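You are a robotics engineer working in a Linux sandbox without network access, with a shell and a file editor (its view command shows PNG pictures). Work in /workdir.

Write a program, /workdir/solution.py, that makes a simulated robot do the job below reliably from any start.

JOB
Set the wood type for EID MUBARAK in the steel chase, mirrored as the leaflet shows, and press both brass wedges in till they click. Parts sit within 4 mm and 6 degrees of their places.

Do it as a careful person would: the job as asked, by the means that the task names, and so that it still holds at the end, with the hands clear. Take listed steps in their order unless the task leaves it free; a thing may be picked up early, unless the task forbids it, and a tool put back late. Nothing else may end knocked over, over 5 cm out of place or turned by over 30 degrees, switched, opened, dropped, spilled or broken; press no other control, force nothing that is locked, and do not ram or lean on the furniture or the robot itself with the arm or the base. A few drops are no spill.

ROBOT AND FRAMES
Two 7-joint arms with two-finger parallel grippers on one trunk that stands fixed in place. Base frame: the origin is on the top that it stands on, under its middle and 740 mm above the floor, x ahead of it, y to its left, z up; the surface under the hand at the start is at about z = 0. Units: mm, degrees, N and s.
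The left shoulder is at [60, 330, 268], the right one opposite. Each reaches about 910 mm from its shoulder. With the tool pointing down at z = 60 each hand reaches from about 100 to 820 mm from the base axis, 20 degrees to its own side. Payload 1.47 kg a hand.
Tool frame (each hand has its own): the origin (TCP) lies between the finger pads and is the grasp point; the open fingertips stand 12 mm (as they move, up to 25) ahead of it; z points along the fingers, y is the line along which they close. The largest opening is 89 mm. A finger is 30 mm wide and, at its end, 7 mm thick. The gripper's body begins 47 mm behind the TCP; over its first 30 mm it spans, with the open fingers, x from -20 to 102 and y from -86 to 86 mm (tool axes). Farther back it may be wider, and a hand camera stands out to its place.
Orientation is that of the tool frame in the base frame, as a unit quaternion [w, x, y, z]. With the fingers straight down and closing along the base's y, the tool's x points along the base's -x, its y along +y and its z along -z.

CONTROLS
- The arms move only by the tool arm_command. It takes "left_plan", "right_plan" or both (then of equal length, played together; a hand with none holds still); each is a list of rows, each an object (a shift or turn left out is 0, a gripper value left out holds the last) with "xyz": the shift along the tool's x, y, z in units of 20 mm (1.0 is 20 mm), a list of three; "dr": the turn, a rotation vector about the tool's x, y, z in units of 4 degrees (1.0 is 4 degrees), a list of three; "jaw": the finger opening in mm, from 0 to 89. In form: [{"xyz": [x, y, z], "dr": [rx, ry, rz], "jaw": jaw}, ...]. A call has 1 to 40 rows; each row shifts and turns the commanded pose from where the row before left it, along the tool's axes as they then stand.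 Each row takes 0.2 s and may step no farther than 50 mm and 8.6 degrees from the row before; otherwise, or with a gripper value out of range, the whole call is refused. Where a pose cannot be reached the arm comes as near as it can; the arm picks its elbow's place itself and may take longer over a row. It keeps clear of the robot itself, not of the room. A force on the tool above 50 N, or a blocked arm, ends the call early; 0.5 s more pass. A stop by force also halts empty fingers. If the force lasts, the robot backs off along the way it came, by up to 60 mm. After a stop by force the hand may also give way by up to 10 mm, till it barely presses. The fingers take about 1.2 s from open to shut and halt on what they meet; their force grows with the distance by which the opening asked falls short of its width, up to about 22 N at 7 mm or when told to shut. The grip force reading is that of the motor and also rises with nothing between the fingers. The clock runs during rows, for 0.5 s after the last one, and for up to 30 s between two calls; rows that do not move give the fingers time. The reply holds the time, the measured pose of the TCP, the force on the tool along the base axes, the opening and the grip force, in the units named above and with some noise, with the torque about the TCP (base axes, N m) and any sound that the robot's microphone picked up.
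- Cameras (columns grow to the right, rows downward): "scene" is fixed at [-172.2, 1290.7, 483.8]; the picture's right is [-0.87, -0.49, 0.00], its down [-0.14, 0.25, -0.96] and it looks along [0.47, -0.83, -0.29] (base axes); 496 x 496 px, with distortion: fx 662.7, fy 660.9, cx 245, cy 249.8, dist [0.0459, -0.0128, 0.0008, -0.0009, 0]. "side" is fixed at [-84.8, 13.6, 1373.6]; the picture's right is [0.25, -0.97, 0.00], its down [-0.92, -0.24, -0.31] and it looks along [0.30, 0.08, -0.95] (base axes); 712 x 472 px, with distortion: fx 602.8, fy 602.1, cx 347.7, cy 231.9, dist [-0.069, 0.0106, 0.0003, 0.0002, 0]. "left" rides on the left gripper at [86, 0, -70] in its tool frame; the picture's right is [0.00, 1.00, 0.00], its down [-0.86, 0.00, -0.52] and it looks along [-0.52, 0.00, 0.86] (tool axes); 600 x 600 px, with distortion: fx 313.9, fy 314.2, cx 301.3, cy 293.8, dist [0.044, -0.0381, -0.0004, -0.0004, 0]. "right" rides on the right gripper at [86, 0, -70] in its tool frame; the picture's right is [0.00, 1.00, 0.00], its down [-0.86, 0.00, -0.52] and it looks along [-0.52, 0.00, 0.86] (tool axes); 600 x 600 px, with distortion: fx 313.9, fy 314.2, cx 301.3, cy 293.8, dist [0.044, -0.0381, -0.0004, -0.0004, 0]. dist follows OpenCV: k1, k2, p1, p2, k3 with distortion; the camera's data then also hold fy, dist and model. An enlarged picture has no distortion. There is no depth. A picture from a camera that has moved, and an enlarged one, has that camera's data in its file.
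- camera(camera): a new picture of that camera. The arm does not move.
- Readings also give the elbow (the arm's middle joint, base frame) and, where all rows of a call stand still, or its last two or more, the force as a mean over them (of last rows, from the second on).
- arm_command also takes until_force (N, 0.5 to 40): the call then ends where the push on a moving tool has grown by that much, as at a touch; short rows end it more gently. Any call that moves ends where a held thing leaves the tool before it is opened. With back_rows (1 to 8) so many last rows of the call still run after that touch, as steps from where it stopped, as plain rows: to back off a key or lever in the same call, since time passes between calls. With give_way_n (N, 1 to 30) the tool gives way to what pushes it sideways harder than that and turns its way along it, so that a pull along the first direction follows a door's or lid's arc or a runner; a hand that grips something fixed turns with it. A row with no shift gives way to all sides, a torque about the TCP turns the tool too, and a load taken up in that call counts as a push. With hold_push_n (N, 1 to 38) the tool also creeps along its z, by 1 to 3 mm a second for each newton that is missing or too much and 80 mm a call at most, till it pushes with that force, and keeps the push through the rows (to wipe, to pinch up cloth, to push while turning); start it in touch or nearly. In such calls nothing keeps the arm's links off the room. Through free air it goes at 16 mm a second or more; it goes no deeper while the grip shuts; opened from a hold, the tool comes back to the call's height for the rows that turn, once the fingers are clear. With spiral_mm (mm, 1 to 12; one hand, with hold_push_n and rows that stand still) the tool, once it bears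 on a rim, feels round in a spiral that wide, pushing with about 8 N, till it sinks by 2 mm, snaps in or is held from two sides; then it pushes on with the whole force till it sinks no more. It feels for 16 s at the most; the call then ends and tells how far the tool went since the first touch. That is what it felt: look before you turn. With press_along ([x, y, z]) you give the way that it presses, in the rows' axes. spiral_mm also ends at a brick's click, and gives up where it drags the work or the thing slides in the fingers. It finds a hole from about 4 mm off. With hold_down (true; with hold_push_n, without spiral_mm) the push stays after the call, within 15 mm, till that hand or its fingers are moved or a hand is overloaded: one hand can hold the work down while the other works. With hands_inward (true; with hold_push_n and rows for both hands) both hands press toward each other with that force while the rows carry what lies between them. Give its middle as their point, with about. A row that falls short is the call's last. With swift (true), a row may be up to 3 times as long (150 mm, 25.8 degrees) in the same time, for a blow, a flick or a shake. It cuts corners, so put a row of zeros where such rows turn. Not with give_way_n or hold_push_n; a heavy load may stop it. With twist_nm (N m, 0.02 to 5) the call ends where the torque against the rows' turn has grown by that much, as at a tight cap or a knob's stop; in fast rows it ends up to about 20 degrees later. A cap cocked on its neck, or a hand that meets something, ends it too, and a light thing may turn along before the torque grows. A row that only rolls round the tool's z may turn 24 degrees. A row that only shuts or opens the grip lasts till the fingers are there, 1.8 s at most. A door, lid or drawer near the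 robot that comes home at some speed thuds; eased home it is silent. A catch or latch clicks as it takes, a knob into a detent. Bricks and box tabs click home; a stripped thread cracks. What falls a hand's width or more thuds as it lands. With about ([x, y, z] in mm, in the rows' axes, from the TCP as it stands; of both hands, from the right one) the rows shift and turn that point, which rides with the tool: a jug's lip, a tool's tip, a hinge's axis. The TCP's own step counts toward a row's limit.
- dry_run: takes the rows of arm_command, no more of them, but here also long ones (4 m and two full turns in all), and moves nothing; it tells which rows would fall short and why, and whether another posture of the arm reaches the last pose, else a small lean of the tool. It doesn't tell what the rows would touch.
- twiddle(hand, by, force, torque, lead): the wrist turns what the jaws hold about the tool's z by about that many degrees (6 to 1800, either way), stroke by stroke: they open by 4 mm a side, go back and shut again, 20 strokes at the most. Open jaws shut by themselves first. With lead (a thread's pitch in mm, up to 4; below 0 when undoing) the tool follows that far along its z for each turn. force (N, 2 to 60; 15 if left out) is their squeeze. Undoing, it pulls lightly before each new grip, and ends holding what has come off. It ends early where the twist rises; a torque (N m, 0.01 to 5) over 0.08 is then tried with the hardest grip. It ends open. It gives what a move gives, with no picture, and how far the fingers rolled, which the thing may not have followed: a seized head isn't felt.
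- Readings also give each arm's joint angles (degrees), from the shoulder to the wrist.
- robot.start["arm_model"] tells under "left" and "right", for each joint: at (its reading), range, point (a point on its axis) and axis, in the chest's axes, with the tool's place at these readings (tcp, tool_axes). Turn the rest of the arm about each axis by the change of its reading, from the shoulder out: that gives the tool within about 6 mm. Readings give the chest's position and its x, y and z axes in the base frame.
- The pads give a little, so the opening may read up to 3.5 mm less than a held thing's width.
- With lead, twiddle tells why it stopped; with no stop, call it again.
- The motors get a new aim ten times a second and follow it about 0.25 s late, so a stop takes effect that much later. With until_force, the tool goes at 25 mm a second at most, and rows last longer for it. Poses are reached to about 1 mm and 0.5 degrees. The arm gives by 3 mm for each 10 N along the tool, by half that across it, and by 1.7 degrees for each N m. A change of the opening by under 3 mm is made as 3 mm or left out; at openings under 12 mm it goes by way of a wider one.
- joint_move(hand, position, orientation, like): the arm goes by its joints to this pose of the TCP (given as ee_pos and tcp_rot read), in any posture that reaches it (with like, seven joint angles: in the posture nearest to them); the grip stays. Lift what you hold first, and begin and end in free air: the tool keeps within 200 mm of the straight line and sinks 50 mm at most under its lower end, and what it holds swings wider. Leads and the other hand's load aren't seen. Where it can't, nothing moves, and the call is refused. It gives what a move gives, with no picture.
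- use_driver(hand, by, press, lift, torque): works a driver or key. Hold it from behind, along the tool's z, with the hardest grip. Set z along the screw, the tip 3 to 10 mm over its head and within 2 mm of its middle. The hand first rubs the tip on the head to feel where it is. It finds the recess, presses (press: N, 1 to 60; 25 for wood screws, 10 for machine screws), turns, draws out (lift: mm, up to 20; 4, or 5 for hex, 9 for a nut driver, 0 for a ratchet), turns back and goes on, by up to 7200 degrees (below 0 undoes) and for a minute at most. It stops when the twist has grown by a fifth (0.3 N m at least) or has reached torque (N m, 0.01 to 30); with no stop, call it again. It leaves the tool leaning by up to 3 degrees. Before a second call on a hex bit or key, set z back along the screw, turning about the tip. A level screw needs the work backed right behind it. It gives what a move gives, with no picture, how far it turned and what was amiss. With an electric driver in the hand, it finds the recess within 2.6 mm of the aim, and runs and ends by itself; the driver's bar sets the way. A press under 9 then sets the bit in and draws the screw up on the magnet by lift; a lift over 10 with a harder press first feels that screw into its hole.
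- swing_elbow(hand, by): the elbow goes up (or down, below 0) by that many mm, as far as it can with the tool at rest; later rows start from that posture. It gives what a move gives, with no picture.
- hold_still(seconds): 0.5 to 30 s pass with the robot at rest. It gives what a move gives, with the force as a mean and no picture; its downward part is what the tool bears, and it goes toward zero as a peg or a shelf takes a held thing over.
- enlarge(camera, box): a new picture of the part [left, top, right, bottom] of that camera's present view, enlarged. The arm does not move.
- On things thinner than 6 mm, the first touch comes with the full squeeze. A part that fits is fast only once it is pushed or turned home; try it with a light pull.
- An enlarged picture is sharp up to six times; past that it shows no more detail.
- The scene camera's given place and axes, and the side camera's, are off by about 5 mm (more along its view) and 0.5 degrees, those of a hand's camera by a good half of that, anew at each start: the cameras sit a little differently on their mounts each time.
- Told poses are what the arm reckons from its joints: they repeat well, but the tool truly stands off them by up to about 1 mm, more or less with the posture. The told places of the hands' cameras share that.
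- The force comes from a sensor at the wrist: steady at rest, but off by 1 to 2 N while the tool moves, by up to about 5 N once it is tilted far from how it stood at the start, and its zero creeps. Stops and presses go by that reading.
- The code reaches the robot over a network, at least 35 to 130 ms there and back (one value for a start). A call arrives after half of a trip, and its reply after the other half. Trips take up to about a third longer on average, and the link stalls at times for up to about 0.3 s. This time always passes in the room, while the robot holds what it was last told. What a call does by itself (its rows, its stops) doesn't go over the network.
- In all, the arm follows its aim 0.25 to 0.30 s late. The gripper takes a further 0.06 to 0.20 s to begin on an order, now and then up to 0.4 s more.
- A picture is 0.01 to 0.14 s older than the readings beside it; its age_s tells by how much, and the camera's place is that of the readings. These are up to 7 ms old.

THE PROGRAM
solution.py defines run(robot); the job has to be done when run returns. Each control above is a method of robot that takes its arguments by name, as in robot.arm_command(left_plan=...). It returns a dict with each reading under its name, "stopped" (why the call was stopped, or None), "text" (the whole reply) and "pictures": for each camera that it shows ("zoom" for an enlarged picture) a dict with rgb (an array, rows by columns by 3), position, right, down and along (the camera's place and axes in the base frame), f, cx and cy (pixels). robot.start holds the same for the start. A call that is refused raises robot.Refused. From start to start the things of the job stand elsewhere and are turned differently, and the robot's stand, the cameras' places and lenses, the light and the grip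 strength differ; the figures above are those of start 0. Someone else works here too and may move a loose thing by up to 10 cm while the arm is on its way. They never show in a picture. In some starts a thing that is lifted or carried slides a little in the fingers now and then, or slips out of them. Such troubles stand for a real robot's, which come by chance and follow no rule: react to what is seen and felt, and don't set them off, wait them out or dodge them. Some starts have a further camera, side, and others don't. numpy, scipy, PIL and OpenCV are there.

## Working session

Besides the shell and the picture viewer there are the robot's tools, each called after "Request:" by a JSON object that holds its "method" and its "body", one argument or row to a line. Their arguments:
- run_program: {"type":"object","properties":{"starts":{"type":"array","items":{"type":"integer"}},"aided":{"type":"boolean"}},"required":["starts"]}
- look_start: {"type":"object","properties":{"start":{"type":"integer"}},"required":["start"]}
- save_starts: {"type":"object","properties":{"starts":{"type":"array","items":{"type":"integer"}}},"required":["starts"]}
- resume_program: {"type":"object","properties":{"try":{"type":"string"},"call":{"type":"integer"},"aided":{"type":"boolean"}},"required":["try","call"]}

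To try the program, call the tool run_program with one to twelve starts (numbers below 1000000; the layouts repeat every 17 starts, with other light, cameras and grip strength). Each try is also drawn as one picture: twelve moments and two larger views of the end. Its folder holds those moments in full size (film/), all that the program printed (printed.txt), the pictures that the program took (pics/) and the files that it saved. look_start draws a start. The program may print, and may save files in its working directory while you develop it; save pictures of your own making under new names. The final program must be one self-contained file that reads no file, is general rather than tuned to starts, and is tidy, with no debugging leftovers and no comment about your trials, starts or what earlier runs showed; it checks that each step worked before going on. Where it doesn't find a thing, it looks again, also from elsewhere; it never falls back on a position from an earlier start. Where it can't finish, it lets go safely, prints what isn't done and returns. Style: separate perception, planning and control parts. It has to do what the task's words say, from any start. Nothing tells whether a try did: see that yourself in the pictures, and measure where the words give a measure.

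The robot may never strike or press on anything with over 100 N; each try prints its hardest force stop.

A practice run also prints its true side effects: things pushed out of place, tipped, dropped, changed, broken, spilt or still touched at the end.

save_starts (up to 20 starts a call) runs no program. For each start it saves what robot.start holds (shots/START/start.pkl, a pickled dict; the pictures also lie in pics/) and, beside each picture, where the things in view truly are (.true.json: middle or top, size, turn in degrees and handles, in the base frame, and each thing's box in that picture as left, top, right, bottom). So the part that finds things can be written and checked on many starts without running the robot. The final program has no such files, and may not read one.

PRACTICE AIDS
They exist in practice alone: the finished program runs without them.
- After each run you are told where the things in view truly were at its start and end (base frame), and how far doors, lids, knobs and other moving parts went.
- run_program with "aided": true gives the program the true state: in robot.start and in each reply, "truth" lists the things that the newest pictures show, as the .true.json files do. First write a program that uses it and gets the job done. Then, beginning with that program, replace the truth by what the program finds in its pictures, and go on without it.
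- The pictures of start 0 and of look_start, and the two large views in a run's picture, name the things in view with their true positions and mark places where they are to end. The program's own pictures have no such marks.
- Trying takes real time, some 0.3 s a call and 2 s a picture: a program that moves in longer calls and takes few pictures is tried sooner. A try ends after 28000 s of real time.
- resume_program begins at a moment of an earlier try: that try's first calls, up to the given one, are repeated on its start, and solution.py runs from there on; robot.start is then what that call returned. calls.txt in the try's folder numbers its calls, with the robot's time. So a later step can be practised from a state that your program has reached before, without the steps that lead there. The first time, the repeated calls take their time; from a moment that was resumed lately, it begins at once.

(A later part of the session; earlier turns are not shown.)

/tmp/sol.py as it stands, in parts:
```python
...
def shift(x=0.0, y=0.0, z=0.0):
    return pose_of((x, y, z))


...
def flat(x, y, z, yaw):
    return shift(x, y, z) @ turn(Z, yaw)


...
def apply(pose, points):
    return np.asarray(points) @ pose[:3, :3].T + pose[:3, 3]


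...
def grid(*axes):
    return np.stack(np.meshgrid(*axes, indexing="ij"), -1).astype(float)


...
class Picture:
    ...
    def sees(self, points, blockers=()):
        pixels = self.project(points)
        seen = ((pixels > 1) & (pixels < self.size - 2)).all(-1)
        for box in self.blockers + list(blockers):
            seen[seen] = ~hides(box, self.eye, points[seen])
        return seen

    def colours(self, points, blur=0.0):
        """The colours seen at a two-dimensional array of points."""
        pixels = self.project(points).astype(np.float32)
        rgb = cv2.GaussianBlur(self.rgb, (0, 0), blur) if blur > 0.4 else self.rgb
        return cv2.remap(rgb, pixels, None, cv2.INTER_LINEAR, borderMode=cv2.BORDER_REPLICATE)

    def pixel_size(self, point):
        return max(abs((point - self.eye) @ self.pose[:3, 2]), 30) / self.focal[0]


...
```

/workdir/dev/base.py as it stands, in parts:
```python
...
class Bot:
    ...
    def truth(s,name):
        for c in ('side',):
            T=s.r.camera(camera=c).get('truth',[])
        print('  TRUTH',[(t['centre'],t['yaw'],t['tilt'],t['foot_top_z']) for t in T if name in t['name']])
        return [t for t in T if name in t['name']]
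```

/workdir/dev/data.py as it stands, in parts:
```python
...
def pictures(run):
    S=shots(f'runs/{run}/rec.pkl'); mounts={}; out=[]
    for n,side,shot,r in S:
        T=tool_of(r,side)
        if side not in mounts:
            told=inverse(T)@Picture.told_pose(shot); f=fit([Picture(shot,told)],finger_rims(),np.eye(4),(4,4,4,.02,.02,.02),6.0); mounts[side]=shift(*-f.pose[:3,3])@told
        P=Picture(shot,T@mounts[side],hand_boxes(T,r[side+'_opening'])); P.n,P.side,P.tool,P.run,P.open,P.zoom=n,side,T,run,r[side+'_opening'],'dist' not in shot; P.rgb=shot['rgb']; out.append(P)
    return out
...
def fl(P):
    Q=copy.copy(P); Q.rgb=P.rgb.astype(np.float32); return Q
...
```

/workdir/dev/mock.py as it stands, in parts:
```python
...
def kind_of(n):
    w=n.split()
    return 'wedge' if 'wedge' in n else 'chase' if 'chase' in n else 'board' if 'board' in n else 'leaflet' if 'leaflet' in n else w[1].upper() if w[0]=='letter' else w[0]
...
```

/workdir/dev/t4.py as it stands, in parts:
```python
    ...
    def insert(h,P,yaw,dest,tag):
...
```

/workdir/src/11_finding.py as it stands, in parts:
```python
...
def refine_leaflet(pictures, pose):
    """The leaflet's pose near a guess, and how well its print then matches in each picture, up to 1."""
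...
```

Request:
{"method": "run_program", "body": {
  "starts": [123,124,125,126,127,128,129,130,131,132,133,134]
}}

```text
start 123: the program ran to its end; ended at 569 s after 390 calls; force stops 0; side effects: none; picture: runs/035_start123/film.png
truly, at the start (base frame, mm): steel type chase middle [345.0, -10.0, 8.0], turned -90.0 degrees; crescent type block middle [519.0, -300.0, 12.0], turned -26.0 degrees; letter e type block middle [193.0, -7.0, 12.0], turned 90.0 degrees; letter i type block middle [165.0, -98.0, 12.0], turned -52.0 degrees; letter d type block middle [416.0, 315.0, 12.0], turned -48.0 degrees; star type block middle [465.0, 104.0, 12.0], turned 144.0 degrees; letter m type block middle [150.0, -244.0, 12.0], turned 80.0 degrees; letter u type block middle [485.0, 177.0, 17.0], turned 127.0 degrees; letter b type block middle [232.0, -115.0, 12.0], turned -146.0 degrees; letter a type block middle [325.0, -211.0, 20.0], turned 116.0 degrees; letter r type block middle [237.0, 329.0, 12.0], turned 166.0 degrees; letter a type block middle [262.0, -326.0, 16.0], turned -123.0 degrees; letter k type block middle [95.0, 143.0, 12.0], turned 123.0 degrees; brass wedge middle [184.0, 116.0, 8.0], turned 114.0 degrees; brass wedge middle [392.0, -297.0, 16.0], turned -99.0 degrees; type leaflet middle [615.0, -13.0, 133.0], turned -90.0 degrees
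truly, at the end (base frame, mm): steel type chase middle [345.0, -10.0, 8.0], turned -90.0 degrees; crescent type block middle [373.0, -65.0, 17.0], turned -90.0 degrees; letter e type block middle [373.0, -39.0, 17.0], turned -90.0 degrees; letter i type block middle [373.0, -21.0, 17.0], turned 90.0 degrees; letter d type block middle [373.0, -2.0, 17.0], turned -90.0 degrees; star type block middle [373.0, 28.0, 17.0], turned -90.0 degrees; letter m type block middle [317.0, -101.0, 17.0], turned -90.0 degrees; letter u type block middle [317.0, -70.0, 17.0], turned -90.0 degrees; letter b type block middle [317.0, -44.0, 17.0], turned -90.0 degrees; letter a type block middle [317.0, -17.0, 17.0], turned -90.0 degrees; letter r type block middle [317.0, 11.0, 17.0], turned -90.0 degrees; letter a type block middle [317.0, 39.0, 17.0], turned -90.0 degrees; letter k type block middle [317.0, 68.0, 17.0], turned -90.0 degrees; brass wedge middle [373.0, 53.0, 15.0], turned -90.0 degrees; brass wedge middle [317.0, 91.0, 15.0], turned -90.0 degrees; type board middle [345.0, 218.0, 4.0], turned -90.0 degrees
Done: the type is set and both wedges are pressed home.
sim 569 s, real 896 s, 390 calls

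start 124: the program ran to its end; ended at 664 s after 454 calls; force stops 0; side effects: none; picture: runs/035_start124/film.png
truly, at the start (base frame, mm): steel type chase middle [199.0, 143.0, 8.0], turned -88.0 degrees; crescent type block middle [324.0, -44.0, 20.0], turned 74.0 degrees; letter e type block middle [353.0, 120.0, 12.0], turned 90.0 degrees; letter i type block middle [150.0, -173.0, 12.0], turned -113.0 degrees; letter d type block middle [383.0, 323.0, 20.0], turned 14.0 degrees; star type block middle [375.0, 445.0, 18.0], turned 56.0 degrees; letter m type block middle [139.0, -38.0, 12.0], turned -147.0 degrees; letter u type block middle [84.0, 442.0, 12.0], turned 39.0 degrees; letter b type block middle [377.0, -197.0, 12.0], turned 15.0 degrees; letter a type block middle [397.0, 59.0, 12.0], turned 57.0 degrees; letter r type block middle [318.0, 243.0, 12.0], turned -11.0 degrees; letter a type block middle [193.0, -100.0, 20.0], turned 109.0 degrees; letter k type block middle [364.0, 188.0, 12.0], turned -87.0 degrees; brass wedge middle [303.0, 492.0, 8.0], turned 160.0 degrees; brass wedge middle [328.0, 34.0, 8.0], turned -167.0 degrees; type board middle [295.0, -88.0, 4.0], turned -90.0 degrees
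truly, at the end (base frame, mm): steel type chase middle [199.0, 143.0, 8.0], turned -88.0 degrees; crescent type block middle [230.0, 89.0, 17.0], turned -88.0 degrees; letter e type block middle [228.0, 115.0, 17.0], turned -88.0 degrees; letter i type block middle [227.0, 133.0, 17.0], turned 92.0 degrees; letter d type block middle [227.0, 152.0, 17.0], turned -88.0 degrees; star type block middle [226.0, 182.0, 17.0], turned -88.0 degrees; letter m type block middle [175.0, 50.0, 17.0], turned -88.0 degrees; letter u type block middle [174.0, 82.0, 17.0], turned -88.0 degrees; letter b type block middle [173.0, 108.0, 17.0], turned -88.0 degrees; letter a type block middle [172.0, 135.0, 17.0], turned -88.0 degrees; letter r type block middle [171.0, 162.0, 17.0], turned -88.0 degrees; letter a type block middle [169.0, 190.0, 17.0], turned -88.0 degrees; letter k type block middle [168.0, 219.0, 17.0], turned -87.0 degrees; brass wedge middle [167.0, 243.0, 15.0], turned -89.0 degrees; brass wedge middle [225.0, 207.0, 15.0], turned 92.0 degrees; type board middle [295.0, -88.0, 4.0], turned -90.0 degrees
Done: the type is set and both wedges are pressed home.
sim 664 s, real 964 s, 447 calls

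start 125: the program ran to its end; ended at 525 s after 372 calls; force stops 0; side effects: none; picture: runs/035_start125/film.png
truly, at the start (base frame, mm): steel type chase middle [224.0, 65.0, 8.0], turned 0.0 degrees; crescent type block middle [466.0, 15.0, 12.0], turned 19.0 degrees; letter e type block middle [375.0, 173.0, 12.0], turned 23.0 degrees; letter i type block middle [144.0, -136.0, 12.0], turned -102.0 degrees; letter d type block middle [395.0, 41.0, 12.0], turned 91.0 degrees; star type block middle [421.0, 380.0, 20.0], turned -24.0 degrees; letter m type block middle [298.0, -256.0, 12.0], turned -151.0 degrees; letter u type block middle [318.0, 374.0, 20.0], turned -131.0 degrees; letter b type block middle [323.0, -150.0, 20.0], turned 4.0 degrees; letter a type block middle [393.0, -98.0, 20.0], turned 168.0 degrees; letter r type block middle [219.0, 185.0, 12.0], turned -104.0 degrees; letter a type block middle [180.0, -64.0, 12.0], turned -98.0 degrees; letter k type block middle [190.0, 295.0, 20.0], turned 108.0 degrees; brass wedge middle [271.0, 187.0, 8.0], turned 167.0 degrees; brass wedge middle [408.0, -9.0, 8.0], turned 38.0 degrees; type leaflet middle [616.0, 112.0, 133.0], turned -89.0 degrees
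truly, at the end (base frame, mm): steel type chase middle [224.0, 64.0, 8.0], turned 0.0 degrees; crescent type block middle [279.0, 93.0, 17.0], turned 0.0 degrees; letter e type block middle [253.0, 92.0, 17.0], turned 0.0 degrees; letter i type block middle [235.0, 92.0, 17.0], turned -180.0 degrees; letter d type block middle [216.0, 92.0, 17.0], turned 0.0 degrees; star type block middle [186.0, 92.0, 17.0], turned 0.0 degrees; letter m type block middle [316.0, 37.0, 17.0], turned 0.0 degrees; letter u type block middle [284.0, 37.0, 17.0], turned 0.0 degrees; letter b type block middle [258.0, 36.0, 17.0], turned 0.0 degrees; letter a type block middle [176.0, 36.0, 17.0], turned 1.0 degrees; letter r type block middle [203.0, 37.0, 17.0], turned 0.0 degrees; letter a type block middle [231.0, 37.0, 17.0], turned 0.0 degrees; letter k type block middle [146.0, 36.0, 17.0], turned 1.0 degrees; brass wedge middle [161.0, 92.0, 15.0], turned 0.0 degrees; brass wedge middle [123.0, 36.0, 15.0], turned 0.0 degrees; type board middle [345.0, -138.0, 4.0], turned -90.0 degrees
Done: the type is set and both wedges are pressed home.
sim 525 s, real 788 s, 370 calls

start 126: the program ran to its end; ended at 552 s after 397 calls; force stops 0; side effects: none; picture: runs/035_start126/film.png
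truly, at the start (base frame, mm): steel type chase middle [345.0, -10.0, 8.0], turned -90.0 degrees; crescent type block middle [156.0, -81.0, 12.0], turned -58.0 degrees; letter e type block middle [452.0, 207.0, 20.0], turned 1.0 degrees; letter i type block middle [434.0, -180.0, 20.0], turned 92.0 degrees; letter d type block middle [214.0, 339.0, 12.0], turned -162.0 degrees; star type block middle [234.0, 23.0, 12.0], turned -3.0 degrees; letter m type block middle [228.0, 109.0, 12.0], turned -124.0 degrees; letter u type block middle [240.0, 216.0, 18.0], turned 28.0 degrees; letter b type block middle [148.0, -239.0, 12.0], turned 83.0 degrees; letter a type block middle [473.0, 49.0, 12.0], turned 83.0 degrees; letter r type block middle [467.0, 106.0, 12.0], turned -114.0 degrees; letter a type block middle [419.0, -346.0, 12.0], turned 80.0 degrees; letter k type block middle [483.0, 280.0, 20.0], turned 68.0 degrees; brass wedge middle [164.0, 242.0, 8.0], turned 150.0 degrees; brass wedge middle [230.0, -76.0, 8.0], turned 93.0 degrees; type board middle [345.0, -238.0, 4.0], turned -90.0 degrees
truly, at the end (base frame, mm): steel type chase middle [345.0, -10.0, 8.0], turned -90.0 degrees; crescent type block middle [373.0, -65.0, 17.0], turned -90.0 degrees; letter e type block middle [373.0, -39.0, 17.0], turned -90.0 degrees; letter i type block middle [373.0, -21.0, 17.0], turned -90.0 degrees; letter d type block middle [373.0, -2.0, 17.0], turned -90.0 degrees; star type block middle [373.0, 28.0, 17.0], turned -90.0 degrees; letter m type block middle [317.0, -101.0, 17.0], turned -90.0 degrees; letter u type block middle [317.0, -70.0, 17.0], turned -90.0 degrees; letter b type block middle [317.0, -44.0, 17.0], turned -90.0 degrees; letter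 a type block middle [317.0, -17.0, 17.0], turned -90.0 degrees; letter r type block middle [317.0, 11.0, 17.0], turned -90.0 degrees; letter a type block middle [317.0, 38.0, 17.0], turned -90.0 degrees; letter k type block middle [317.0, 68.0, 17.0], turned -90.0 degrees; brass wedge middle [317.0, 91.0, 15.0], turned -90.0 degrees; brass wedge middle [373.0, 53.0, 15.0], turned -90.0 degrees; type board middle [345.0, -238.0, 4.0], turned -90.0 degrees
truly, parts that move: door lever turns from 0 (shut) to 40 (open) degrees: -0 at the start, -0 to -0 on the way, -0 at the end
Done: the type is set and both wedges are pressed home.
sim 552 s, real 836 s, 397 calls

start 127: the program ran to its end; ended at 556 s after 393 calls; force stops 0; side effects: none; picture: runs/035_start127/film.png
truly, at the start (base frame, mm): steel type chase middle [417.0, 394.0, 8.0], turned 140.0 degrees; crescent type block middle [249.0, 390.0, 12.0], turned -53.0 degrees; letter e type block middle [664.0, 517.0, 20.0], turned -135.0 degrees; letter i type block middle [487.0, 99.0, 12.0], turned 24.0 degrees; letter d type block middle [528.0, 203.0, 12.0], turned 96.0 degrees; star type block middle [731.0, 442.0, 20.0], turned 128.0 degrees; letter m type block middle [399.0, 234.0, 12.0], turned -136.0 degrees; letter u type block middle [583.0, 698.0, 12.0], turned 176.0 degrees; letter b type block middle [301.0, 59.0, 20.0], turned -179.0 degrees; letter a type block middle [634.0, 302.0, 12.0], turned 149.0 degrees; letter r type block middle [472.0, 560.0, 12.0], turned -70.0 degrees; letter a type block middle [312.0, 107.0, 20.0], turned -42.0 degrees; letter k type block middle [815.0, 452.0, 20.0], turned 88.0 degrees; brass wedge middle [755.0, 582.0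, 10.0], turned 38.0 degrees; brass wedge middle [554.0, 262.0, 8.0], turned 74.0 degrees; type board middle [293.0, 157.0, 4.0], turned -148.0 degrees
truly, at the end (base frame, mm): steel type chase middle [417.0, 394.0, 8.0], turned 140.0 degrees; crescent type block middle [356.0, 408.0, 17.0], turned 140.0 degrees; letter e type block middle [377.0, 391.0, 17.0], turned 140.0 degrees; letter i type block middle [391.0, 380.0, 17.0], turned 140.0 degrees; letter d type block middle [406.0, 368.0, 17.0], turned 140.0 degrees; star type block middle [428.0, 349.0, 17.0], turned 141.0 degrees; letter m type block middle [364.0, 474.0, 17.0], turned 140.0 degrees; letter u type block middle [388.0, 454.0, 17.0], turned 140.0 degrees; letter b type block middle [409.0, 438.0, 17.0], turned 140.0 degrees; letter a type block middle [429.0, 420.0, 17.0], turned 141.0 degrees; letter r type block middle [451.0, 403.0, 17.0], turned 141.0 degrees; letter a type block middle [472.0, 385.0, 17.0], turned 141.0 degrees; letter k type block middle [495.0, 367.0, 17.0], turned 141.0 degrees; brass wedge middle [513.0, 352.0, 15.0], turned -38.0 degrees; brass wedge middle [448.0, 333.0, 15.0], turned 141.0 degrees; type board middle [293.0, 157.0, 4.0], turned -148.0 degrees
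Done: the type is set and both wedges are pressed home.
sim 556 s, real 813 s, 393 calls

start 128: the program ran to its end; ended at 603 s after 403 calls; force stops 0; side effects: none; picture: runs/035_start128/film.png
truly, at the start (base frame, mm): steel type chase middle [324.0, 94.0, 8.0], turned -88.0 degrees; crescent type block middle [155.0, 41.0, 12.0], turned -95.0 degrees; letter e type block middle [443.0, 130.0, 12.0], turned 133.0 degrees; letter i type block middle [205.0, 22.0, 12.0], turned 44.0 degrees; letter d type block middle [305.0, 302.0, 20.0], turned -170.0 degrees; star type block middle [383.0, 436.0, 12.0], turned 66.0 degrees; letter m type block middle [458.0, -263.0, 12.0], turned 63.0 degrees; letter u type block middle [164.0, 280.0, 12.0], turned 156.0 degrees; letter b type block middle [113.0, -172.0, 12.0], turned -91.0 degrees; letter a type block middle [272.0, -148.0, 20.0], turned -104.0 degrees; letter r type block middle [204.0, 148.0, 12.0], turned -155.0 degrees; letter a type block middle [136.0, 115.0, 12.0], turned 47.0 degrees; letter k type block middle [187.0, 444.0, 12.0], turned -167.0 degrees; brass wedge middle [489.0, 315.0, 12.0], turned 0.0 degrees; brass wedge middle [274.0, -71.0, 16.0], turned -89.0 degrees; type leaflet middle [617.0, 147.0, 133.0], turned -90.0 degrees
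truly, at the end (base frame, mm): steel type chase middle [324.0, 94.0, 8.0], turned -88.0 degrees; crescent type block middle [354.0, 40.0, 17.0], turned -88.0 degrees; letter e type block middle [353.0, 66.0, 17.0], turned -88.0 degrees; letter i type block middle [352.0, 84.0, 17.0], turned -88.0 degrees; letter d type block middle [352.0, 103.0, 17.0], turned -88.0 degrees; star type block middle [350.0, 133.0, 17.0], turned -88.0 degrees; letter m type block middle [300.0, 1.0, 17.0], turned -88.0 degrees; letter u type block middle [298.0, 32.0, 17.0], turned -88.0 degrees; letter b type block middle [297.0, 58.0, 17.0], turned -88.0 degrees; letter a type block middle [294.0, 141.0, 17.0], turned -88.0 degrees; letter r type block middle [295.0, 113.0, 17.0], turned -88.0 degrees; letter a type block middle [296.0, 86.0, 17.0], turned -88.0 degrees; letter k type block middle [293.0, 170.0, 17.0], turned -88.0 degrees; brass wedge middle [349.0, 158.0, 15.0], turned -88.0 degrees; brass wedge middle [292.0, 193.0, 15.0], turned -88.0 degrees; type board middle [310.0, -123.0, 4.0], turned -90.0 degrees
Done: the type is set and both wedges are pressed home.
sim 603 s, real 918 s, 403 calls

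start 129: the program ran to its end; ended at 540 s after 357 calls; force stops 0; side effects: none; picture: runs/035_start129/film.png
truly, at the start (base frame, mm): steel type chase middle [355.0, 2.0, 8.0], turned -88.0 degrees; crescent type block middle [472.0, -388.0, 12.0], turned -41.0 degrees; letter e type block middle [462.0, 243.0, 20.0], turned 152.0 degrees; letter i type block middle [395.0, -334.0, 12.0], turned 103.0 degrees; letter d type block middle [161.0, 80.0, 12.0], turned 100.0 degrees; star type block middle [130.0, 141.0, 12.0], turned -138.0 degrees; letter m type block middle [144.0, 8.0, 12.0], turned 109.0 degrees; letter u type block middle [236.0, 49.0, 12.0], turned -98.0 degrees; letter b type block middle [112.0, -71.0, 12.0], turned -169.0 degrees; letter a type block middle [209.0, -38.0, 12.0], turned -111.0 degrees; letter r type block middle [305.0, 320.0, 12.0], turned 155.0 degrees; letter a type block middle [232.0, -100.0, 12.0], turned 4.0 degrees; letter k type block middle [158.0, 249.0, 12.0], turned 57.0 degrees; brass wedge middle [414.0, 298.0, 10.0], turned 92.0 degrees; brass wedge middle [401.0, -192.0, 16.0], turned 43.0 degrees; type board middle [345.0, -238.0, 4.0], turned -90.0 degrees
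truly, at the end (base frame, mm): steel type chase middle [355.0, 2.0, 8.0], turned -88.0 degrees; crescent type block middle [384.0, -52.0, 17.0], turned -88.0 degrees; letter e type block middle [384.0, -26.0, 17.0], turned -88.0 degrees; letter i type block middle [383.0, -8.0, 17.0], turned -88.0 degrees; letter d type block middle [382.0, 11.0, 17.0], turned -88.0 degrees; star type block middle [381.0, 41.0, 17.0], turned -88.0 degrees; letter m type block middle [330.0, -91.0, 17.0], turned -88.0 degrees; letter u type block middle [329.0, -59.0, 17.0], turned -88.0 degrees; letter b type block middle [328.0, -33.0, 17.0], turned -88.0 degrees; letter a type block middle [327.0, -6.0, 17.0], turned -88.0 degrees; letter r type block middle [326.0, 22.0, 17.0], turned -88.0 degrees; letter a type block middle [325.0, 50.0, 17.0], turned -88.0 degrees; letter k type block middle [324.0, 79.0, 17.0], turned -88.0 degrees; brass wedge middle [323.0, 102.0, 15.0], turned -88.0 degrees; brass wedge middle [380.0, 66.0, 15.0], turned -88.0 degrees; type board middle [345.0, -238.0, 4.0], turned -90.0 degrees
Done: the type is set and both wedges are pressed home.
sim 540 s, real 800 s, 357 calls

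start 130: the program ran to its end; ended at 555 s after 368 calls; force stops 0; side effects: none; picture: runs/035_start130/film.png
truly, at the start (base frame, mm): steel type chase middle [356.0, 0.0, 8.0], turned -87.0 degrees; crescent type block middle [476.0, -235.0, 20.0], turned 101.0 degrees; letter e type block middle [470.0, 64.0, 12.0], turned -44.0 degrees; letter i type block middle [439.0, -354.0, 12.0], turned 108.0 degrees; letter d type block middle [186.0, 97.0, 12.0], turned 85.0 degrees; star type block middle [230.0, 294.0, 18.0], turned -20.0 degrees; letter m type block middle [101.0, -76.0, 12.0], turned 77.0 degrees; letter u type block middle [445.0, 333.0, 12.0], turned 178.0 degrees; letter b type block middle [175.0, -1.0, 12.0], turned 29.0 degrees; letter a type block middle [355.0, -248.0, 20.0], turned 62.0 degrees; letter r type block middle [471.0, 226.0, 20.0], turned 12.0 degrees; letter a type block middle [472.0, -39.0, 12.0], turned 56.0 degrees; letter k type block middle [356.0, 319.0, 12.0], turned -66.0 degrees; brass wedge middle [126.0, 157.0, 8.0], turned 27.0 degrees; brass wedge middle [432.0, -170.0, 16.0], turned 62.0 degrees; type board middle [366.0, -231.0, 4.0], turned -87.0 degrees
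truly, at the end (base frame, mm): steel type chase middle [356.0, -1.0, 8.0], turned -87.0 degrees; crescent type block middle [387.0, -54.0, 17.0], turned -87.0 degrees; letter e type block middle [385.0, -28.0, 17.0], turned -87.0 degrees; letter i type block middle [384.0, -10.0, 17.0], turned -87.0 degrees; letter d type block middle [384.0, 9.0, 17.0], turned -87.0 degrees; star type block middle [382.0, 39.0, 17.0], turned -87.0 degrees; letter m type block middle [333.0, -93.0, 17.0], turned -87.0 degrees; letter u type block middle [331.0, -62.0, 17.0], turned -87.0 degrees; letter b type block middle [330.0, -36.0, 17.0], turned -87.0 degrees; letter a type block middle [325.0, 46.0, 17.0], turned -87.0 degrees; letter r type block middle [327.0, 19.0, 17.0], turned -87.0 degrees; letter a type block middle [329.0, -9.0, 17.0], turned -87.0 degrees; letter k type block middle [324.0, 76.0, 17.0], turned -87.0 degrees; brass wedge middle [323.0, 99.0, 15.0], turned -87.0 degrees; brass wedge middle [381.0, 64.0, 15.0], turned -87.0 degrees; type board middle [366.0, -231.0, 4.0], turned -87.0 degrees
truly, parts that move: door lever turns from 0 (shut) to 40 (open) degrees: -0 at the start, -0 to -0 on the way, -0 at the end
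Done: the type is set and both wedges are pressed home.
sim 555 s, real 850 s, 368 calls

start 131: the program ran to its end; ended at 616 s after 452 calls; force stops 0; side effects: none; picture: runs/035_start131/film.png
truly, at the start (base frame, mm): steel type chase middle [504.0, 412.0, 8.0], turned -44.0 degrees; crescent type block middle [266.0, 54.0, 12.0], turned -76.0 degrees; letter e type block middle [693.0, 633.0, 12.0], turned 89.0 degrees; letter i type block middle [625.0, 247.0, 12.0], turned -155.0 degrees; letter d type block middle [668.0, 295.0, 12.0], turned -119.0 degrees; star type block middle [608.0, 461.0, 20.0], turned 11.0 degrees; letter m type block middle [526.0, 225.0, 12.0], turned -119.0 degrees; letter u type block middle [324.0, 382.0, 12.0], turned -12.0 degrees; letter b type block middle [436.0, 95.0, 20.0], turned -15.0 degrees; letter a type block middle [234.0, 431.0, 12.0], turned -9.0 degrees; letter r type block middle [569.0, 172.0, 12.0], turned 89.0 degrees; letter a type block middle [434.0, 265.0, 12.0], turned -134.0 degrees; letter k type block middle [453.0, 628.0, 12.0], turned -141.0 degrees; brass wedge middle [640.0, 661.0, 8.0], turned 88.0 degrees; brass wedge middle [323.0, 220.0, 16.0], turned 111.0 degrees; type board middle [377.0, 138.0, 4.0], turned -139.0 degrees
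truly, at the end (base frame, mm): steel type chase middle [504.0, 412.0, 8.0], turned -44.0 degrees; crescent type block middle [563.0, 394.0, 17.0], turned -44.0 degrees; letter e type block middle [544.0, 412.0, 17.0], turned -44.0 degrees; letter i type block middle [532.0, 424.0, 17.0], turned 136.0 degrees; letter d type block middle [518.0, 438.0, 17.0], turned -44.0 degrees; star type block middle [496.0, 459.0, 17.0], turned -44.0 degrees; letter m type block middle [550.0, 328.0, 17.0], turned -44.0 degrees; letter u type block middle [528.0, 350.0, 17.0], turned -44.0 degrees; letter b type block middle [509.0, 369.0, 17.0], turned -44.0 degrees; letter a type block middle [450.0, 426.0, 17.0], turned -44.0 degrees; letter r type block middle [470.0, 407.0, 17.0], turned -44.0 degrees; letter a type block middle [490.0, 388.0, 17.0], turned -44.0 degrees; letter k type block middle [429.0, 447.0, 17.0], turned -44.0 degrees; brass wedge middle [479.0, 476.0, 15.0], turned -44.0 degrees; brass wedge middle [412.0, 463.0, 15.0], turned 136.0 degrees; type board middle [681.0, 476.0, 4.0], turned -135.0 degrees
Done: the type is set and both wedges are pressed home.
sim 616 s, real 951 s, 452 calls

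start 132: the program ran to its end; ended at 581 s after 399 calls; force stops 0; side effects: none; picture: runs/035_start132/film.png
truly, at the start (base frame, mm): steel type chase middle [345.0, 190.0, 8.0], turned -90.0 degrees; crescent type block middle [357.0, -155.0, 12.0], turned -17.0 degrees; letter e type block middle [204.0, 253.0, 12.0], turned -32.0 degrees; letter i type block middle [586.0, -65.0, 12.0], turned 155.0 degrees; letter d type block middle [212.0, 434.0, 20.0], turned 154.0 degrees; star type block middle [134.0, 459.0, 12.0], turned 73.0 degrees; letter m type block middle [252.0, -12.0, 20.0], turned -76.0 degrees; letter u type block middle [232.0, 518.0, 12.0], turned -97.0 degrees; letter b type block middle [313.0, 20.0, 20.0], turned 173.0 degrees; letter a type block middle [231.0, 165.0, 12.0], turned -36.0 degrees; letter r type block middle [476.0, 285.0, 12.0], turned 85.0 degrees; letter a type block middle [473.0, 23.0, 20.0], turned -72.0 degrees; letter k type block middle [418.0, 442.0, 20.0], turned 53.0 degrees; brass wedge middle [459.0, 227.0, 8.0], turned 154.0 degrees; brass wedge middle [229.0, 105.0, 8.0], turned 143.0 degrees; type leaflet middle [619.0, 190.0, 133.0], turned -90.0 degrees
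truly, at the end (base frame, mm): steel type chase middle [345.0, 190.0, 8.0], turned -90.0 degrees; crescent type block middle [373.0, 135.0, 17.0], turned -90.0 degrees; letter e type block middle [373.0, 161.0, 17.0], turned -90.0 degrees; letter i type block middle [373.0, 179.0, 17.0], turned -90.0 degrees; letter d type block middle [373.0, 198.0, 17.0], turned -90.0 degrees; star type block middle [373.0, 228.0, 17.0], turned -90.0 degrees; letter m type block middle [317.0, 98.0, 17.0], turned -90.0 degrees; letter u type block middle [317.0, 130.0, 17.0], turned -90.0 degrees; letter b type block middle [317.0, 156.0, 17.0], turned -90.0 degrees; letter a type block middle [317.0, 183.0, 17.0], turned -90.0 degrees; letter r type block middle [317.0, 211.0, 17.0], turned -90.0 degrees; letter a type block middle [317.0, 238.0, 17.0], turned -90.0 degrees; letter k type block middle [317.0, 267.0, 17.0], turned -90.0 degrees; brass wedge middle [373.0, 253.0, 15.0], turned -90.0 degrees; brass wedge middle [317.0, 291.0, 15.0], turned -90.0 degrees; type board middle [345.0, -38.0, 4.0], turned -90.0 degrees
truly, parts that move: light switch rocker turns from -7 (shut) to 7 (open) degrees: 7 at the start, 7 to 7 on the way, 7 at the end
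Done: the type is set and both wedges are pressed home.
sim 581 s, real 873 s, 397 calls

start 133: the program ran to its end; ended at 682 s after 443 calls; force stops 0; side effects: none; picture: runs/035_start133/film.png
truly, at the start (base frame, mm): steel type chase middle [328.0, 182.0, 8.0], turned -90.0 degrees; crescent type block middle [216.0, 81.0, 12.0], turned -170.0 degrees; letter e type block middle [141.0, 508.0, 12.0], turned 95.0 degrees; letter i type block middle [396.0, -88.0, 20.0], turned 96.0 degrees; letter d type block middle [445.0, 285.0, 12.0], turned 136.0 degrees; star type block middle [531.0, 528.0, 12.0], turned -33.0 degrees; letter m type block middle [135.0, -136.0, 12.0], turned 176.0 degrees; letter u type block middle [193.0, 147.0, 12.0], turned 26.0 degrees; letter b type block middle [240.0, -5.0, 20.0], turned -163.0 degrees; letter a type block middle [305.0, -126.0, 15.0], turned -106.0 degrees; letter r type block middle [350.0, 446.0, 20.0], turned -10.0 degrees; letter a type block middle [321.0, -182.0, 12.0], turned 164.0 degrees; letter k type block middle [153.0, 227.0, 12.0], turned 124.0 degrees; brass wedge middle [534.0, 442.0, 8.0], turned 4.0 degrees; brass wedge middle [444.0, 91.0, 8.0], turned -150.0 degrees; type board middle [345.0, -38.0, 4.0], turned -90.0 degrees
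truly, at the end (base frame, mm): steel type chase middle [328.0, 181.0, 8.0], turned -90.0 degrees; crescent type block middle [356.0, 126.0, 17.0], turned -90.0 degrees; letter e type block middle [356.0, 152.0, 17.0], turned -90.0 degrees; letter i type block middle [356.0, 170.0, 17.0], turned -90.0 degrees; letter d type block middle [356.0, 189.0, 17.0], turned -90.0 degrees; star type block middle [356.0, 219.0, 17.0], turned -90.0 degrees; letter m type block middle [300.0, 90.0, 17.0], turned -90.0 degrees; letter u type block middle [300.0, 121.0, 17.0], turned -90.0 degrees; letter b type block middle [300.0, 147.0, 17.0], turned -90.0 degrees; letter a type block middle [300.0, 174.0, 17.0], turned -90.0 degrees; letter r type block middle [300.0, 202.0, 17.0], turned -90.0 degrees; letter a type block middle [300.0, 230.0, 17.0], turned -90.0 degrees; letter k type block middle [300.0, 259.0, 17.0], turned -90.0 degrees; brass wedge middle [300.0, 282.0, 15.0], turned 90.0 degrees; brass wedge middle [356.0, 244.0, 15.0], turned -90.0 degrees; type board middle [345.0, -38.0, 4.0], turned -90.0 degrees
Done: the type is set and both wedges are pressed home.
sim 682 s, real 1031 s, 441 calls

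start 134: the program ran to its end; ended at 615 s after 411 calls; force stops 0; side effects: none; picture: runs/035_start134/film.png
truly, at the start (base frame, mm): steel type chase middle [344.0, 206.0, 8.0], turned 2.0 degrees; crescent type block middle [310.0, 79.0, 12.0], turned 90.0 degrees; letter e type block middle [188.0, 406.0, 12.0], turned -38.0 degrees; letter i type block middle [272.0, -138.0, 12.0], turned 105.0 degrees; letter d type block middle [134.0, 225.0, 12.0], turned 124.0 degrees; star type block middle [112.0, 471.0, 12.0], turned 124.0 degrees; letter m type block middle [136.0, -29.0, 12.0], turned 82.0 degrees; letter u type block middle [285.0, 532.0, 12.0], turned 173.0 degrees; letter b type block middle [250.0, -75.0, 20.0], turned 139.0 degrees; letter a type block middle [489.0, -43.0, 16.0], turned 6.0 degrees; letter r type block middle [412.0, 502.0, 16.0], turned -15.0 degrees; letter a type block middle [380.0, -130.0, 12.0], turned 23.0 degrees; letter k type block middle [273.0, 473.0, 20.0], turned -107.0 degrees; brass wedge middle [307.0, 335.0, 10.0], turned -113.0 degrees; brass wedge middle [129.0, 54.0, 8.0], turned -147.0 degrees; type board middle [345.0, 418.0, 4.0], turned -90.0 degrees
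truly, at the end (base frame, mm): steel type chase middle [344.0, 206.0, 8.0], turned 2.0 degrees; crescent type block middle [399.0, 236.0, 17.0], turned 2.0 degrees; letter e type block middle [372.0, 235.0, 17.0], turned 2.0 degrees; letter i type block middle [355.0, 235.0, 17.0], turned 2.0 degrees; letter d type block middle [335.0, 234.0, 17.0], turned 2.0 degrees; star type block middle [306.0, 233.0, 17.0], turned 2.0 degrees; letter m type block middle [437.0, 182.0, 17.0], turned 2.0 degrees; letter u type block middle [405.0, 181.0, 17.0], turned 2.0 degrees; letter b type block middle [379.0, 179.0, 17.0], turned 2.0 degrees; letter a type block middle [352.0, 179.0, 17.0], turned 2.0 degrees; letter r type block middle [324.0, 178.0, 17.0], turned 2.0 degrees; letter a type block middle [297.0, 177.0, 17.0], turned 2.0 degrees; letter k type block middle [267.0, 175.0, 17.0], turned 2.0 degrees; brass wedge middle [280.0, 232.0, 15.0], turned 2.0 degrees; brass wedge middle [244.0, 175.0, 15.0], turned 2.0 degrees; type leaflet middle [602.0, 218.0, 133.0], turned -93.0 degrees
Done: the type is set and both wedges are pressed home.
sim 615 s, real 869 s, 406 calls
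```

```bash
cd /workdir; dev/sum.sh 035 2>&1 | cut -c1-220 | head -60; ls start0/pics pics | head -30; sed -n 120,174p src/00_head.py
```

```text
== 035_start123 Done: the type is set and both wedges are pressed home. sim 569 s, real 896 s, 390 calls 
 34 33.5 > find fn
 291 417.7 < take_step A(256.0 -331.1 17.3 -120.4 17.0) S => elsewhere  
   steps 18 snaps 2 other sounds: 
== 035_start124 Done: the type is set and both wedges are pressed home. sim 664 s, real 964 s, 447 calls 
 30 37.6 > find fn
 62 86.3 < take_step E(298.0 120.8 60.5 9.0 0.3) S => lost  
 153 220.3 < take_step wedge(319.5 95.8 54.8 -87.1 0.2) S => lost  
 309 447.4 < take_step R(269.4 219.5 60.7 -35.5 0.1) S => lost  
   steps 21 snaps 2 other sounds: 
== 035_start125 Done: the type is set and both wedges are pressed home. sim 525 s, real 788 s, 370 calls 
 27 30.8 > find fn
   steps 17 snaps 2 other sounds: 
== 035_start126 Done: the type is set and both wedges are pressed home. sim 552 s, real 836 s, 397 calls 
 34 38.9 > find fn
 213 296.4 < take_step U(192.2 -47.2 11.9 26.0 0.5) S => unreachable  
 321 448.3 < take_step K(426.1 207.4 60.1 12.6 0.2) S => lost  
   steps 18 snaps 2 other sounds: 
== 035_start127 Done: the type is set and both wedges are pressed home. sim 556 s, real 813 s, 393 calls 
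 20 28.8 > find fn
 97 140.7 < take_step star(730.3 441.0 19.5 127.7 0.0) S => elsewhere  
   steps 20 snaps 2 other sounds: 
== 035_start128 Done: the type is set and both wedges are pressed home. sim 603 s, real 918 s, 403 calls 
 26 25.1 > find fn
   steps 19 snaps 2 other sounds: 
== 035_start129 Done: the type is set and both wedges are pressed home. sim 540 s, real 800 s, 357 calls 
 30 39.4 > find fn
   steps 16 snaps 2 other sounds: 
== 035_start130 Done: the type is set and both wedges are pressed home. sim 555 s, real 850 s, 368 calls 
 31 38.8 > find fn
   steps 17 snaps 2 other sounds: 
== 035_start131 Done: the type is set and both wedges are pressed home. sim 616 s, real 951 s, 452 calls 
 29 30.9 > find fn
 92 118.8 < take_step D(667.5 294.7 11.5 -118.8 0.0) S => missed  
 203 265.1 < take_step U(464.9 361.5 58.9 -34.8 0.6) S => lost  
 384 506.2 < take_step wedge(415.1 414.4 57.5 -9.4 0.6) S => lost  
   steps 23 snaps 2 other sounds: 
== 035_start132 Done: the type is set and both wedges are pressed home. sim 581 s, real 873 s, 397 calls 
 29 32.2 > find fn
   steps 18 snaps 2 other sounds: 
== 035_start133 Done: the type is set and both wedges are pressed home. sim 682 s, real 1031 s, 441 calls 
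 31 35.8 > find fn
 40 50.7 < take_step crescent(217.1 81.5 11.5 -170.0 0.0) S => missed  
 359 532.9 < take_step wedge(534.2 441.0 56.2 -12.7 89.9) S => lost  
 379 566.2 < take_step wedge(521.2 414.6 58.2 170.2 23.1) S => lost  
   steps 20 snaps 2 other sounds: 
== 035_start134 Done: the type is set and both wedges are pressed home. sim 615 s, real 869 s, 406 calls 
 27 27.9 > find fn
 113 171.4 < take_step star(112.0 470.4 11.5 123.1 0.0) S => missed  
   steps 19 snaps 2 other sounds: 
pics:
a.png
b.png
m1.png
plan_a.png
plan_b.png
sideA.png
sideB.png

start0/pics:
000_left.json
000_left.png
000_right.json
000_right.png
000_scene.json
000_scene.png
000_side.json
000_side.png
                    (12.3, -3.9), (11.4, -8.1), (8.5, -12), (4.7, -14.2), (0, -15)])],
    "B": [[(10.7, 15), (1, 15), (-2.6, 14.4), (-5.8, 12.6), (-8.1, 9.8), (-8.8, 6.1), (-8.1, 3.3), (-6.9, 1.5),
           (-8.1, 0.4), (-10.2, -2.8), (-10.7, -6.1), (-10, -9.5), (-7.6, -12.5), (-4.2, -14.4), (0.4, -15),
           (10.7, -15)],
          [(5.5, -1.9), (5.5, -9.8), (-0.4, -9.8), (-2.8, -9.3), (-5.1, -7.2), (-5.4, -5.5), (-4, -3), (-0.8, -1.8)],
          [(5.5, 9.8), (5.5, 3.4), (1.3, 3.3), (-2.3, 4.5), (-3.4, 6.4), (-2.1, 8.8), (1.3, 9.8)]],
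    "A": [mirror_x([(3.1, 15), (13.5, -13), (13.5, -15), (8.7, -15), (6.1, -8.6)]), mirror_x([(0, 8), (4.2, -3.3)])],
    "R": [[(11.3, 15), (-0.1, 15), (-3.5, 14.4), (-6.8, 12.6), (-9.2, 9.7), (-10.2, 5.6), (-9.4, 2.4), (-6.9, -0.9),
           (-3.8, -3.1), (-11.2, -12.6), (-11.2, -15), (-6.3, -15), (2.7, -3.5), (6, -3.5), (6, -15), (11.3, -15)],
          [(6, 9.8), (6, 1.8), (0.2, 1.8), (-2.4, 2.5), (-4.6, 4.7), (-4.8, 6.1), (-3.4, 8.5), (0.2, 9.8)]],
    "K": [[(-11.6, 15), (-12.7, 13.5), (-0.8, 1.9), (-12.7, -12.5), (-12.7, -15), (-7.7, -15), (3.3, -2.1),
           (7.6, -5.9), (7.6, -15), (12.8, -15), (12.8, 15), (7.6, 15), (7.6, 1.8), (-6.7, 15)]],
}
RELIEF = 2.0
WIDTHS = {"crescent": 31.0, "E": 22.0, "I": 13.0, "D": 26.0, "star": 33.0, "M": 34.7, "U": 27.5, "B": 24.5,
          "A": 30.0, "R": 25.0, "K": 28.4, "wedge": 15.0}
HALF = {kind: np.array([width / 2, 17.0, 10.5 if kind == "wedge" else 11.5]) for kind, width in WIDTHS.items()}
WEDGE_CORNERS = np.array([(side * x, y, z) for side in (-1, 1) for y in (-16.65, 16.65)
                          for x, z in ((7.3, 10.15), (7.3, -3.4), (4.85, -10.15))])

# The chase's frame lies on the table under its middle; x runs along the lines, toward their beginning.
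CHASE_HALF = np.array([130.0, 68.0, 7.5])
CHASE_BED = (118.6, 56.3)
CHASE_FLOOR, CHASE_TOP = 5.0, 15.0
SLOT_HALF_WIDTH, CHAMFER = 17.6, 1.0
Line = namedtuple("Line", "y half_length kinds")
LINES = (Line(28.0, 71.1, ("crescent", "E", "I", "D", "star", "wedge")),
         Line(-28.0, 109.2, ("M", "U", "B", "A", "R", "A", "K", "wedge")))

Slot = namedtuple("Slot", "kind line pose")


def slots_of(line):
    """The places of a line's parts in the chase's frame, from its beginning on."""
    widths = np.array([WIDTHS[kind] for kind in line.kinds])
    gap = (2 * line.half_length - widths.sum()) / (len(widths) + 1)
    middles = line.half_length - np.cumsum(widths + gap) + widths / 2
    return [Slot(kind, line, shift(x, line.y, CHASE_FLOOR + HALF[kind][2])) for kind, x in zip(line.kinds, middles)]


SLOTS = [slot for line in LINES for slot in slots_of(line)]
CHASE_WALLS = [Box(shift(x, y, CHASE_TOP / 2), np.array([half_x, half_y, CHASE_TOP / 2]) - CHAMFER / 2)
               for line in LINES for side in (-1, 1)
               for x, y, half_x, half_y in ((0, line.y + side * (SLOT_HALF_WIDTH + 10), CHASE_HALF[0], 10),
                                            (side * (line.half_length + 10), line.y, 10, 20))]

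BOARD_HALF = np.array([130.0, 67.5, 4.0])

# The leaflet's frame lies at the middle of its foot; the sheet leans back toward y.
LEAFLET_SIZE, LEAFLET_LEAN = (420.0, 310.0), 30.0
# Its print: left, right, bottom, top, and the brightness against the paper's.
LEAFLET_PRINT = ((-185, 185, 282, 300, 0.65), (-188, -82, 196, 245, 0.3), (-58, 62, 22, 88, 0.3),
                 (75, 195, 19, 83, 0.3), (-66, 50, 192, 238, 0.55), (78, 200, 190, 238, 0.55),
                 (-172, -67, 98, 146, 0.55), (-66, 32, 110, 163, 0.55), (82, 188, 107, 162, 0.55),
                 (-150, -67, 15, 82, 0.55))
```

View /workdir/runs/035_start123/film.png

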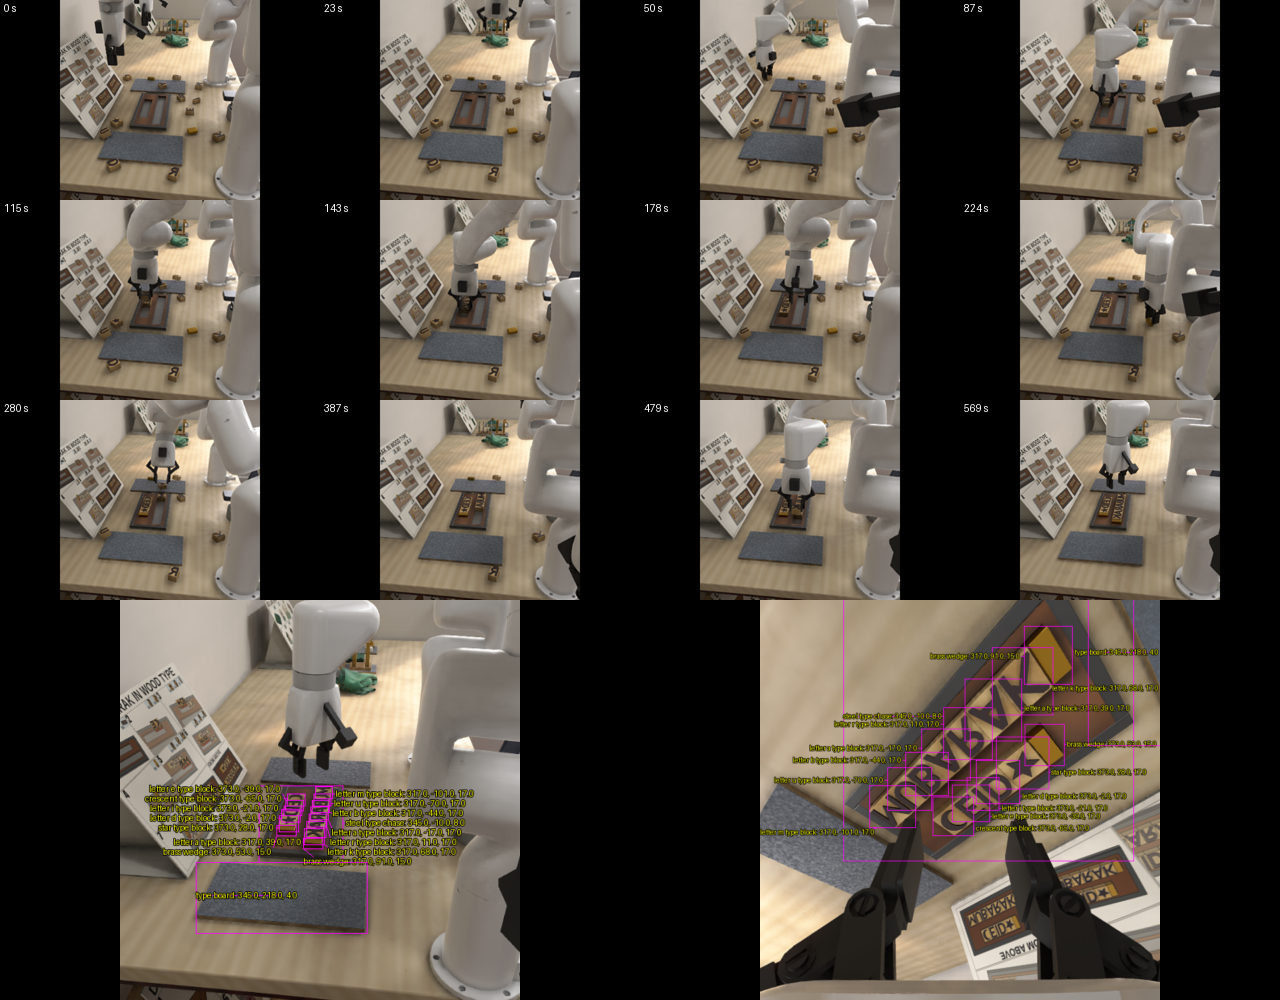

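```bash
cd /workdir; cat > /tmp/lf.py <<'EOF'
import sys; sys.path.insert(0,'/workdir/dev')
from data import *
best=[]
for run in ['035_start123','035_start125','035_start128','035_start132','034_start115']:
    T=truth(int(run.split('start')[1])%17); L=[t for t in T if kind_of(t['name'])=='leaflet']
    if not L: continue
    Ps=[fl(P) for P in pictures(run) if not P.zoom and P.n<60]
    pose,m=refine_leaflet(Ps,flat(*L[0]['centre'][:2],0,L[0]['yaw'])@shift(y=-90))
    a,u=np.moveaxis(grid(np.arange(310,0,-.33),np.arange(-210,210,.33)),-1,0)[::-1]
    pts=apply(pose,np.stack([a,u*.5,u*.866],-1))
    for P,mm in zip(Ps,m):
        s=P.sees(pts[::20,::20].reshape(-1,3)).mean(); best.append((s*mm/P.pixel_size(pts[450,600]),run,P.n,s,mm,P.colours(pts)))
best.sort(key=lambda b:-b[0]); print([b[:5] for b in best[:4]])
wr('/tmp/a.png',np.clip(best[0][5],0,255).astype(np.uint8))
EOF
python3 /tmp/lf.py; ls runs/00[2-4]*/pics | head -30
```

```text
[(np.float64(0.48994848906793687), '035_start125', 0, np.float64(0.7204122340425532), np.float64(0.6800773878562424)), (np.float64(0.4857653124058693), '035_start123', 0, np.float64(0.6422872340425532), np.float64(0.644855793748968)), (np.float64(0.22136970369255227), '035_start125', 0, np.float64(0.5405585106382979), np.float64(0.527877656371966)), (np.float64(0.1022598668071756), '035_start123', 13, np.float64(0.2732712765957447), np.float64(0.4069483509358631))]
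runs/002_start3/pics:
000_left.json
000_left.png
000_right.json
000_right.png
000_scene.json
000_scene.png
000_side.json
000_side.png
001_zoom.json
001_zoom.png
002_zoom.json
002_zoom.png
003_zoom.json
003_zoom.png
004_zoom.json
004_zoom.png
005_zoom.json
005_zoom.png
006_zoom.json
006_zoom.png
007_zoom.json
007_zoom.png

runs/003_start3/pics:
000_left.json
000_left.png
000_right.json
000_right.png
000_scene.json
```

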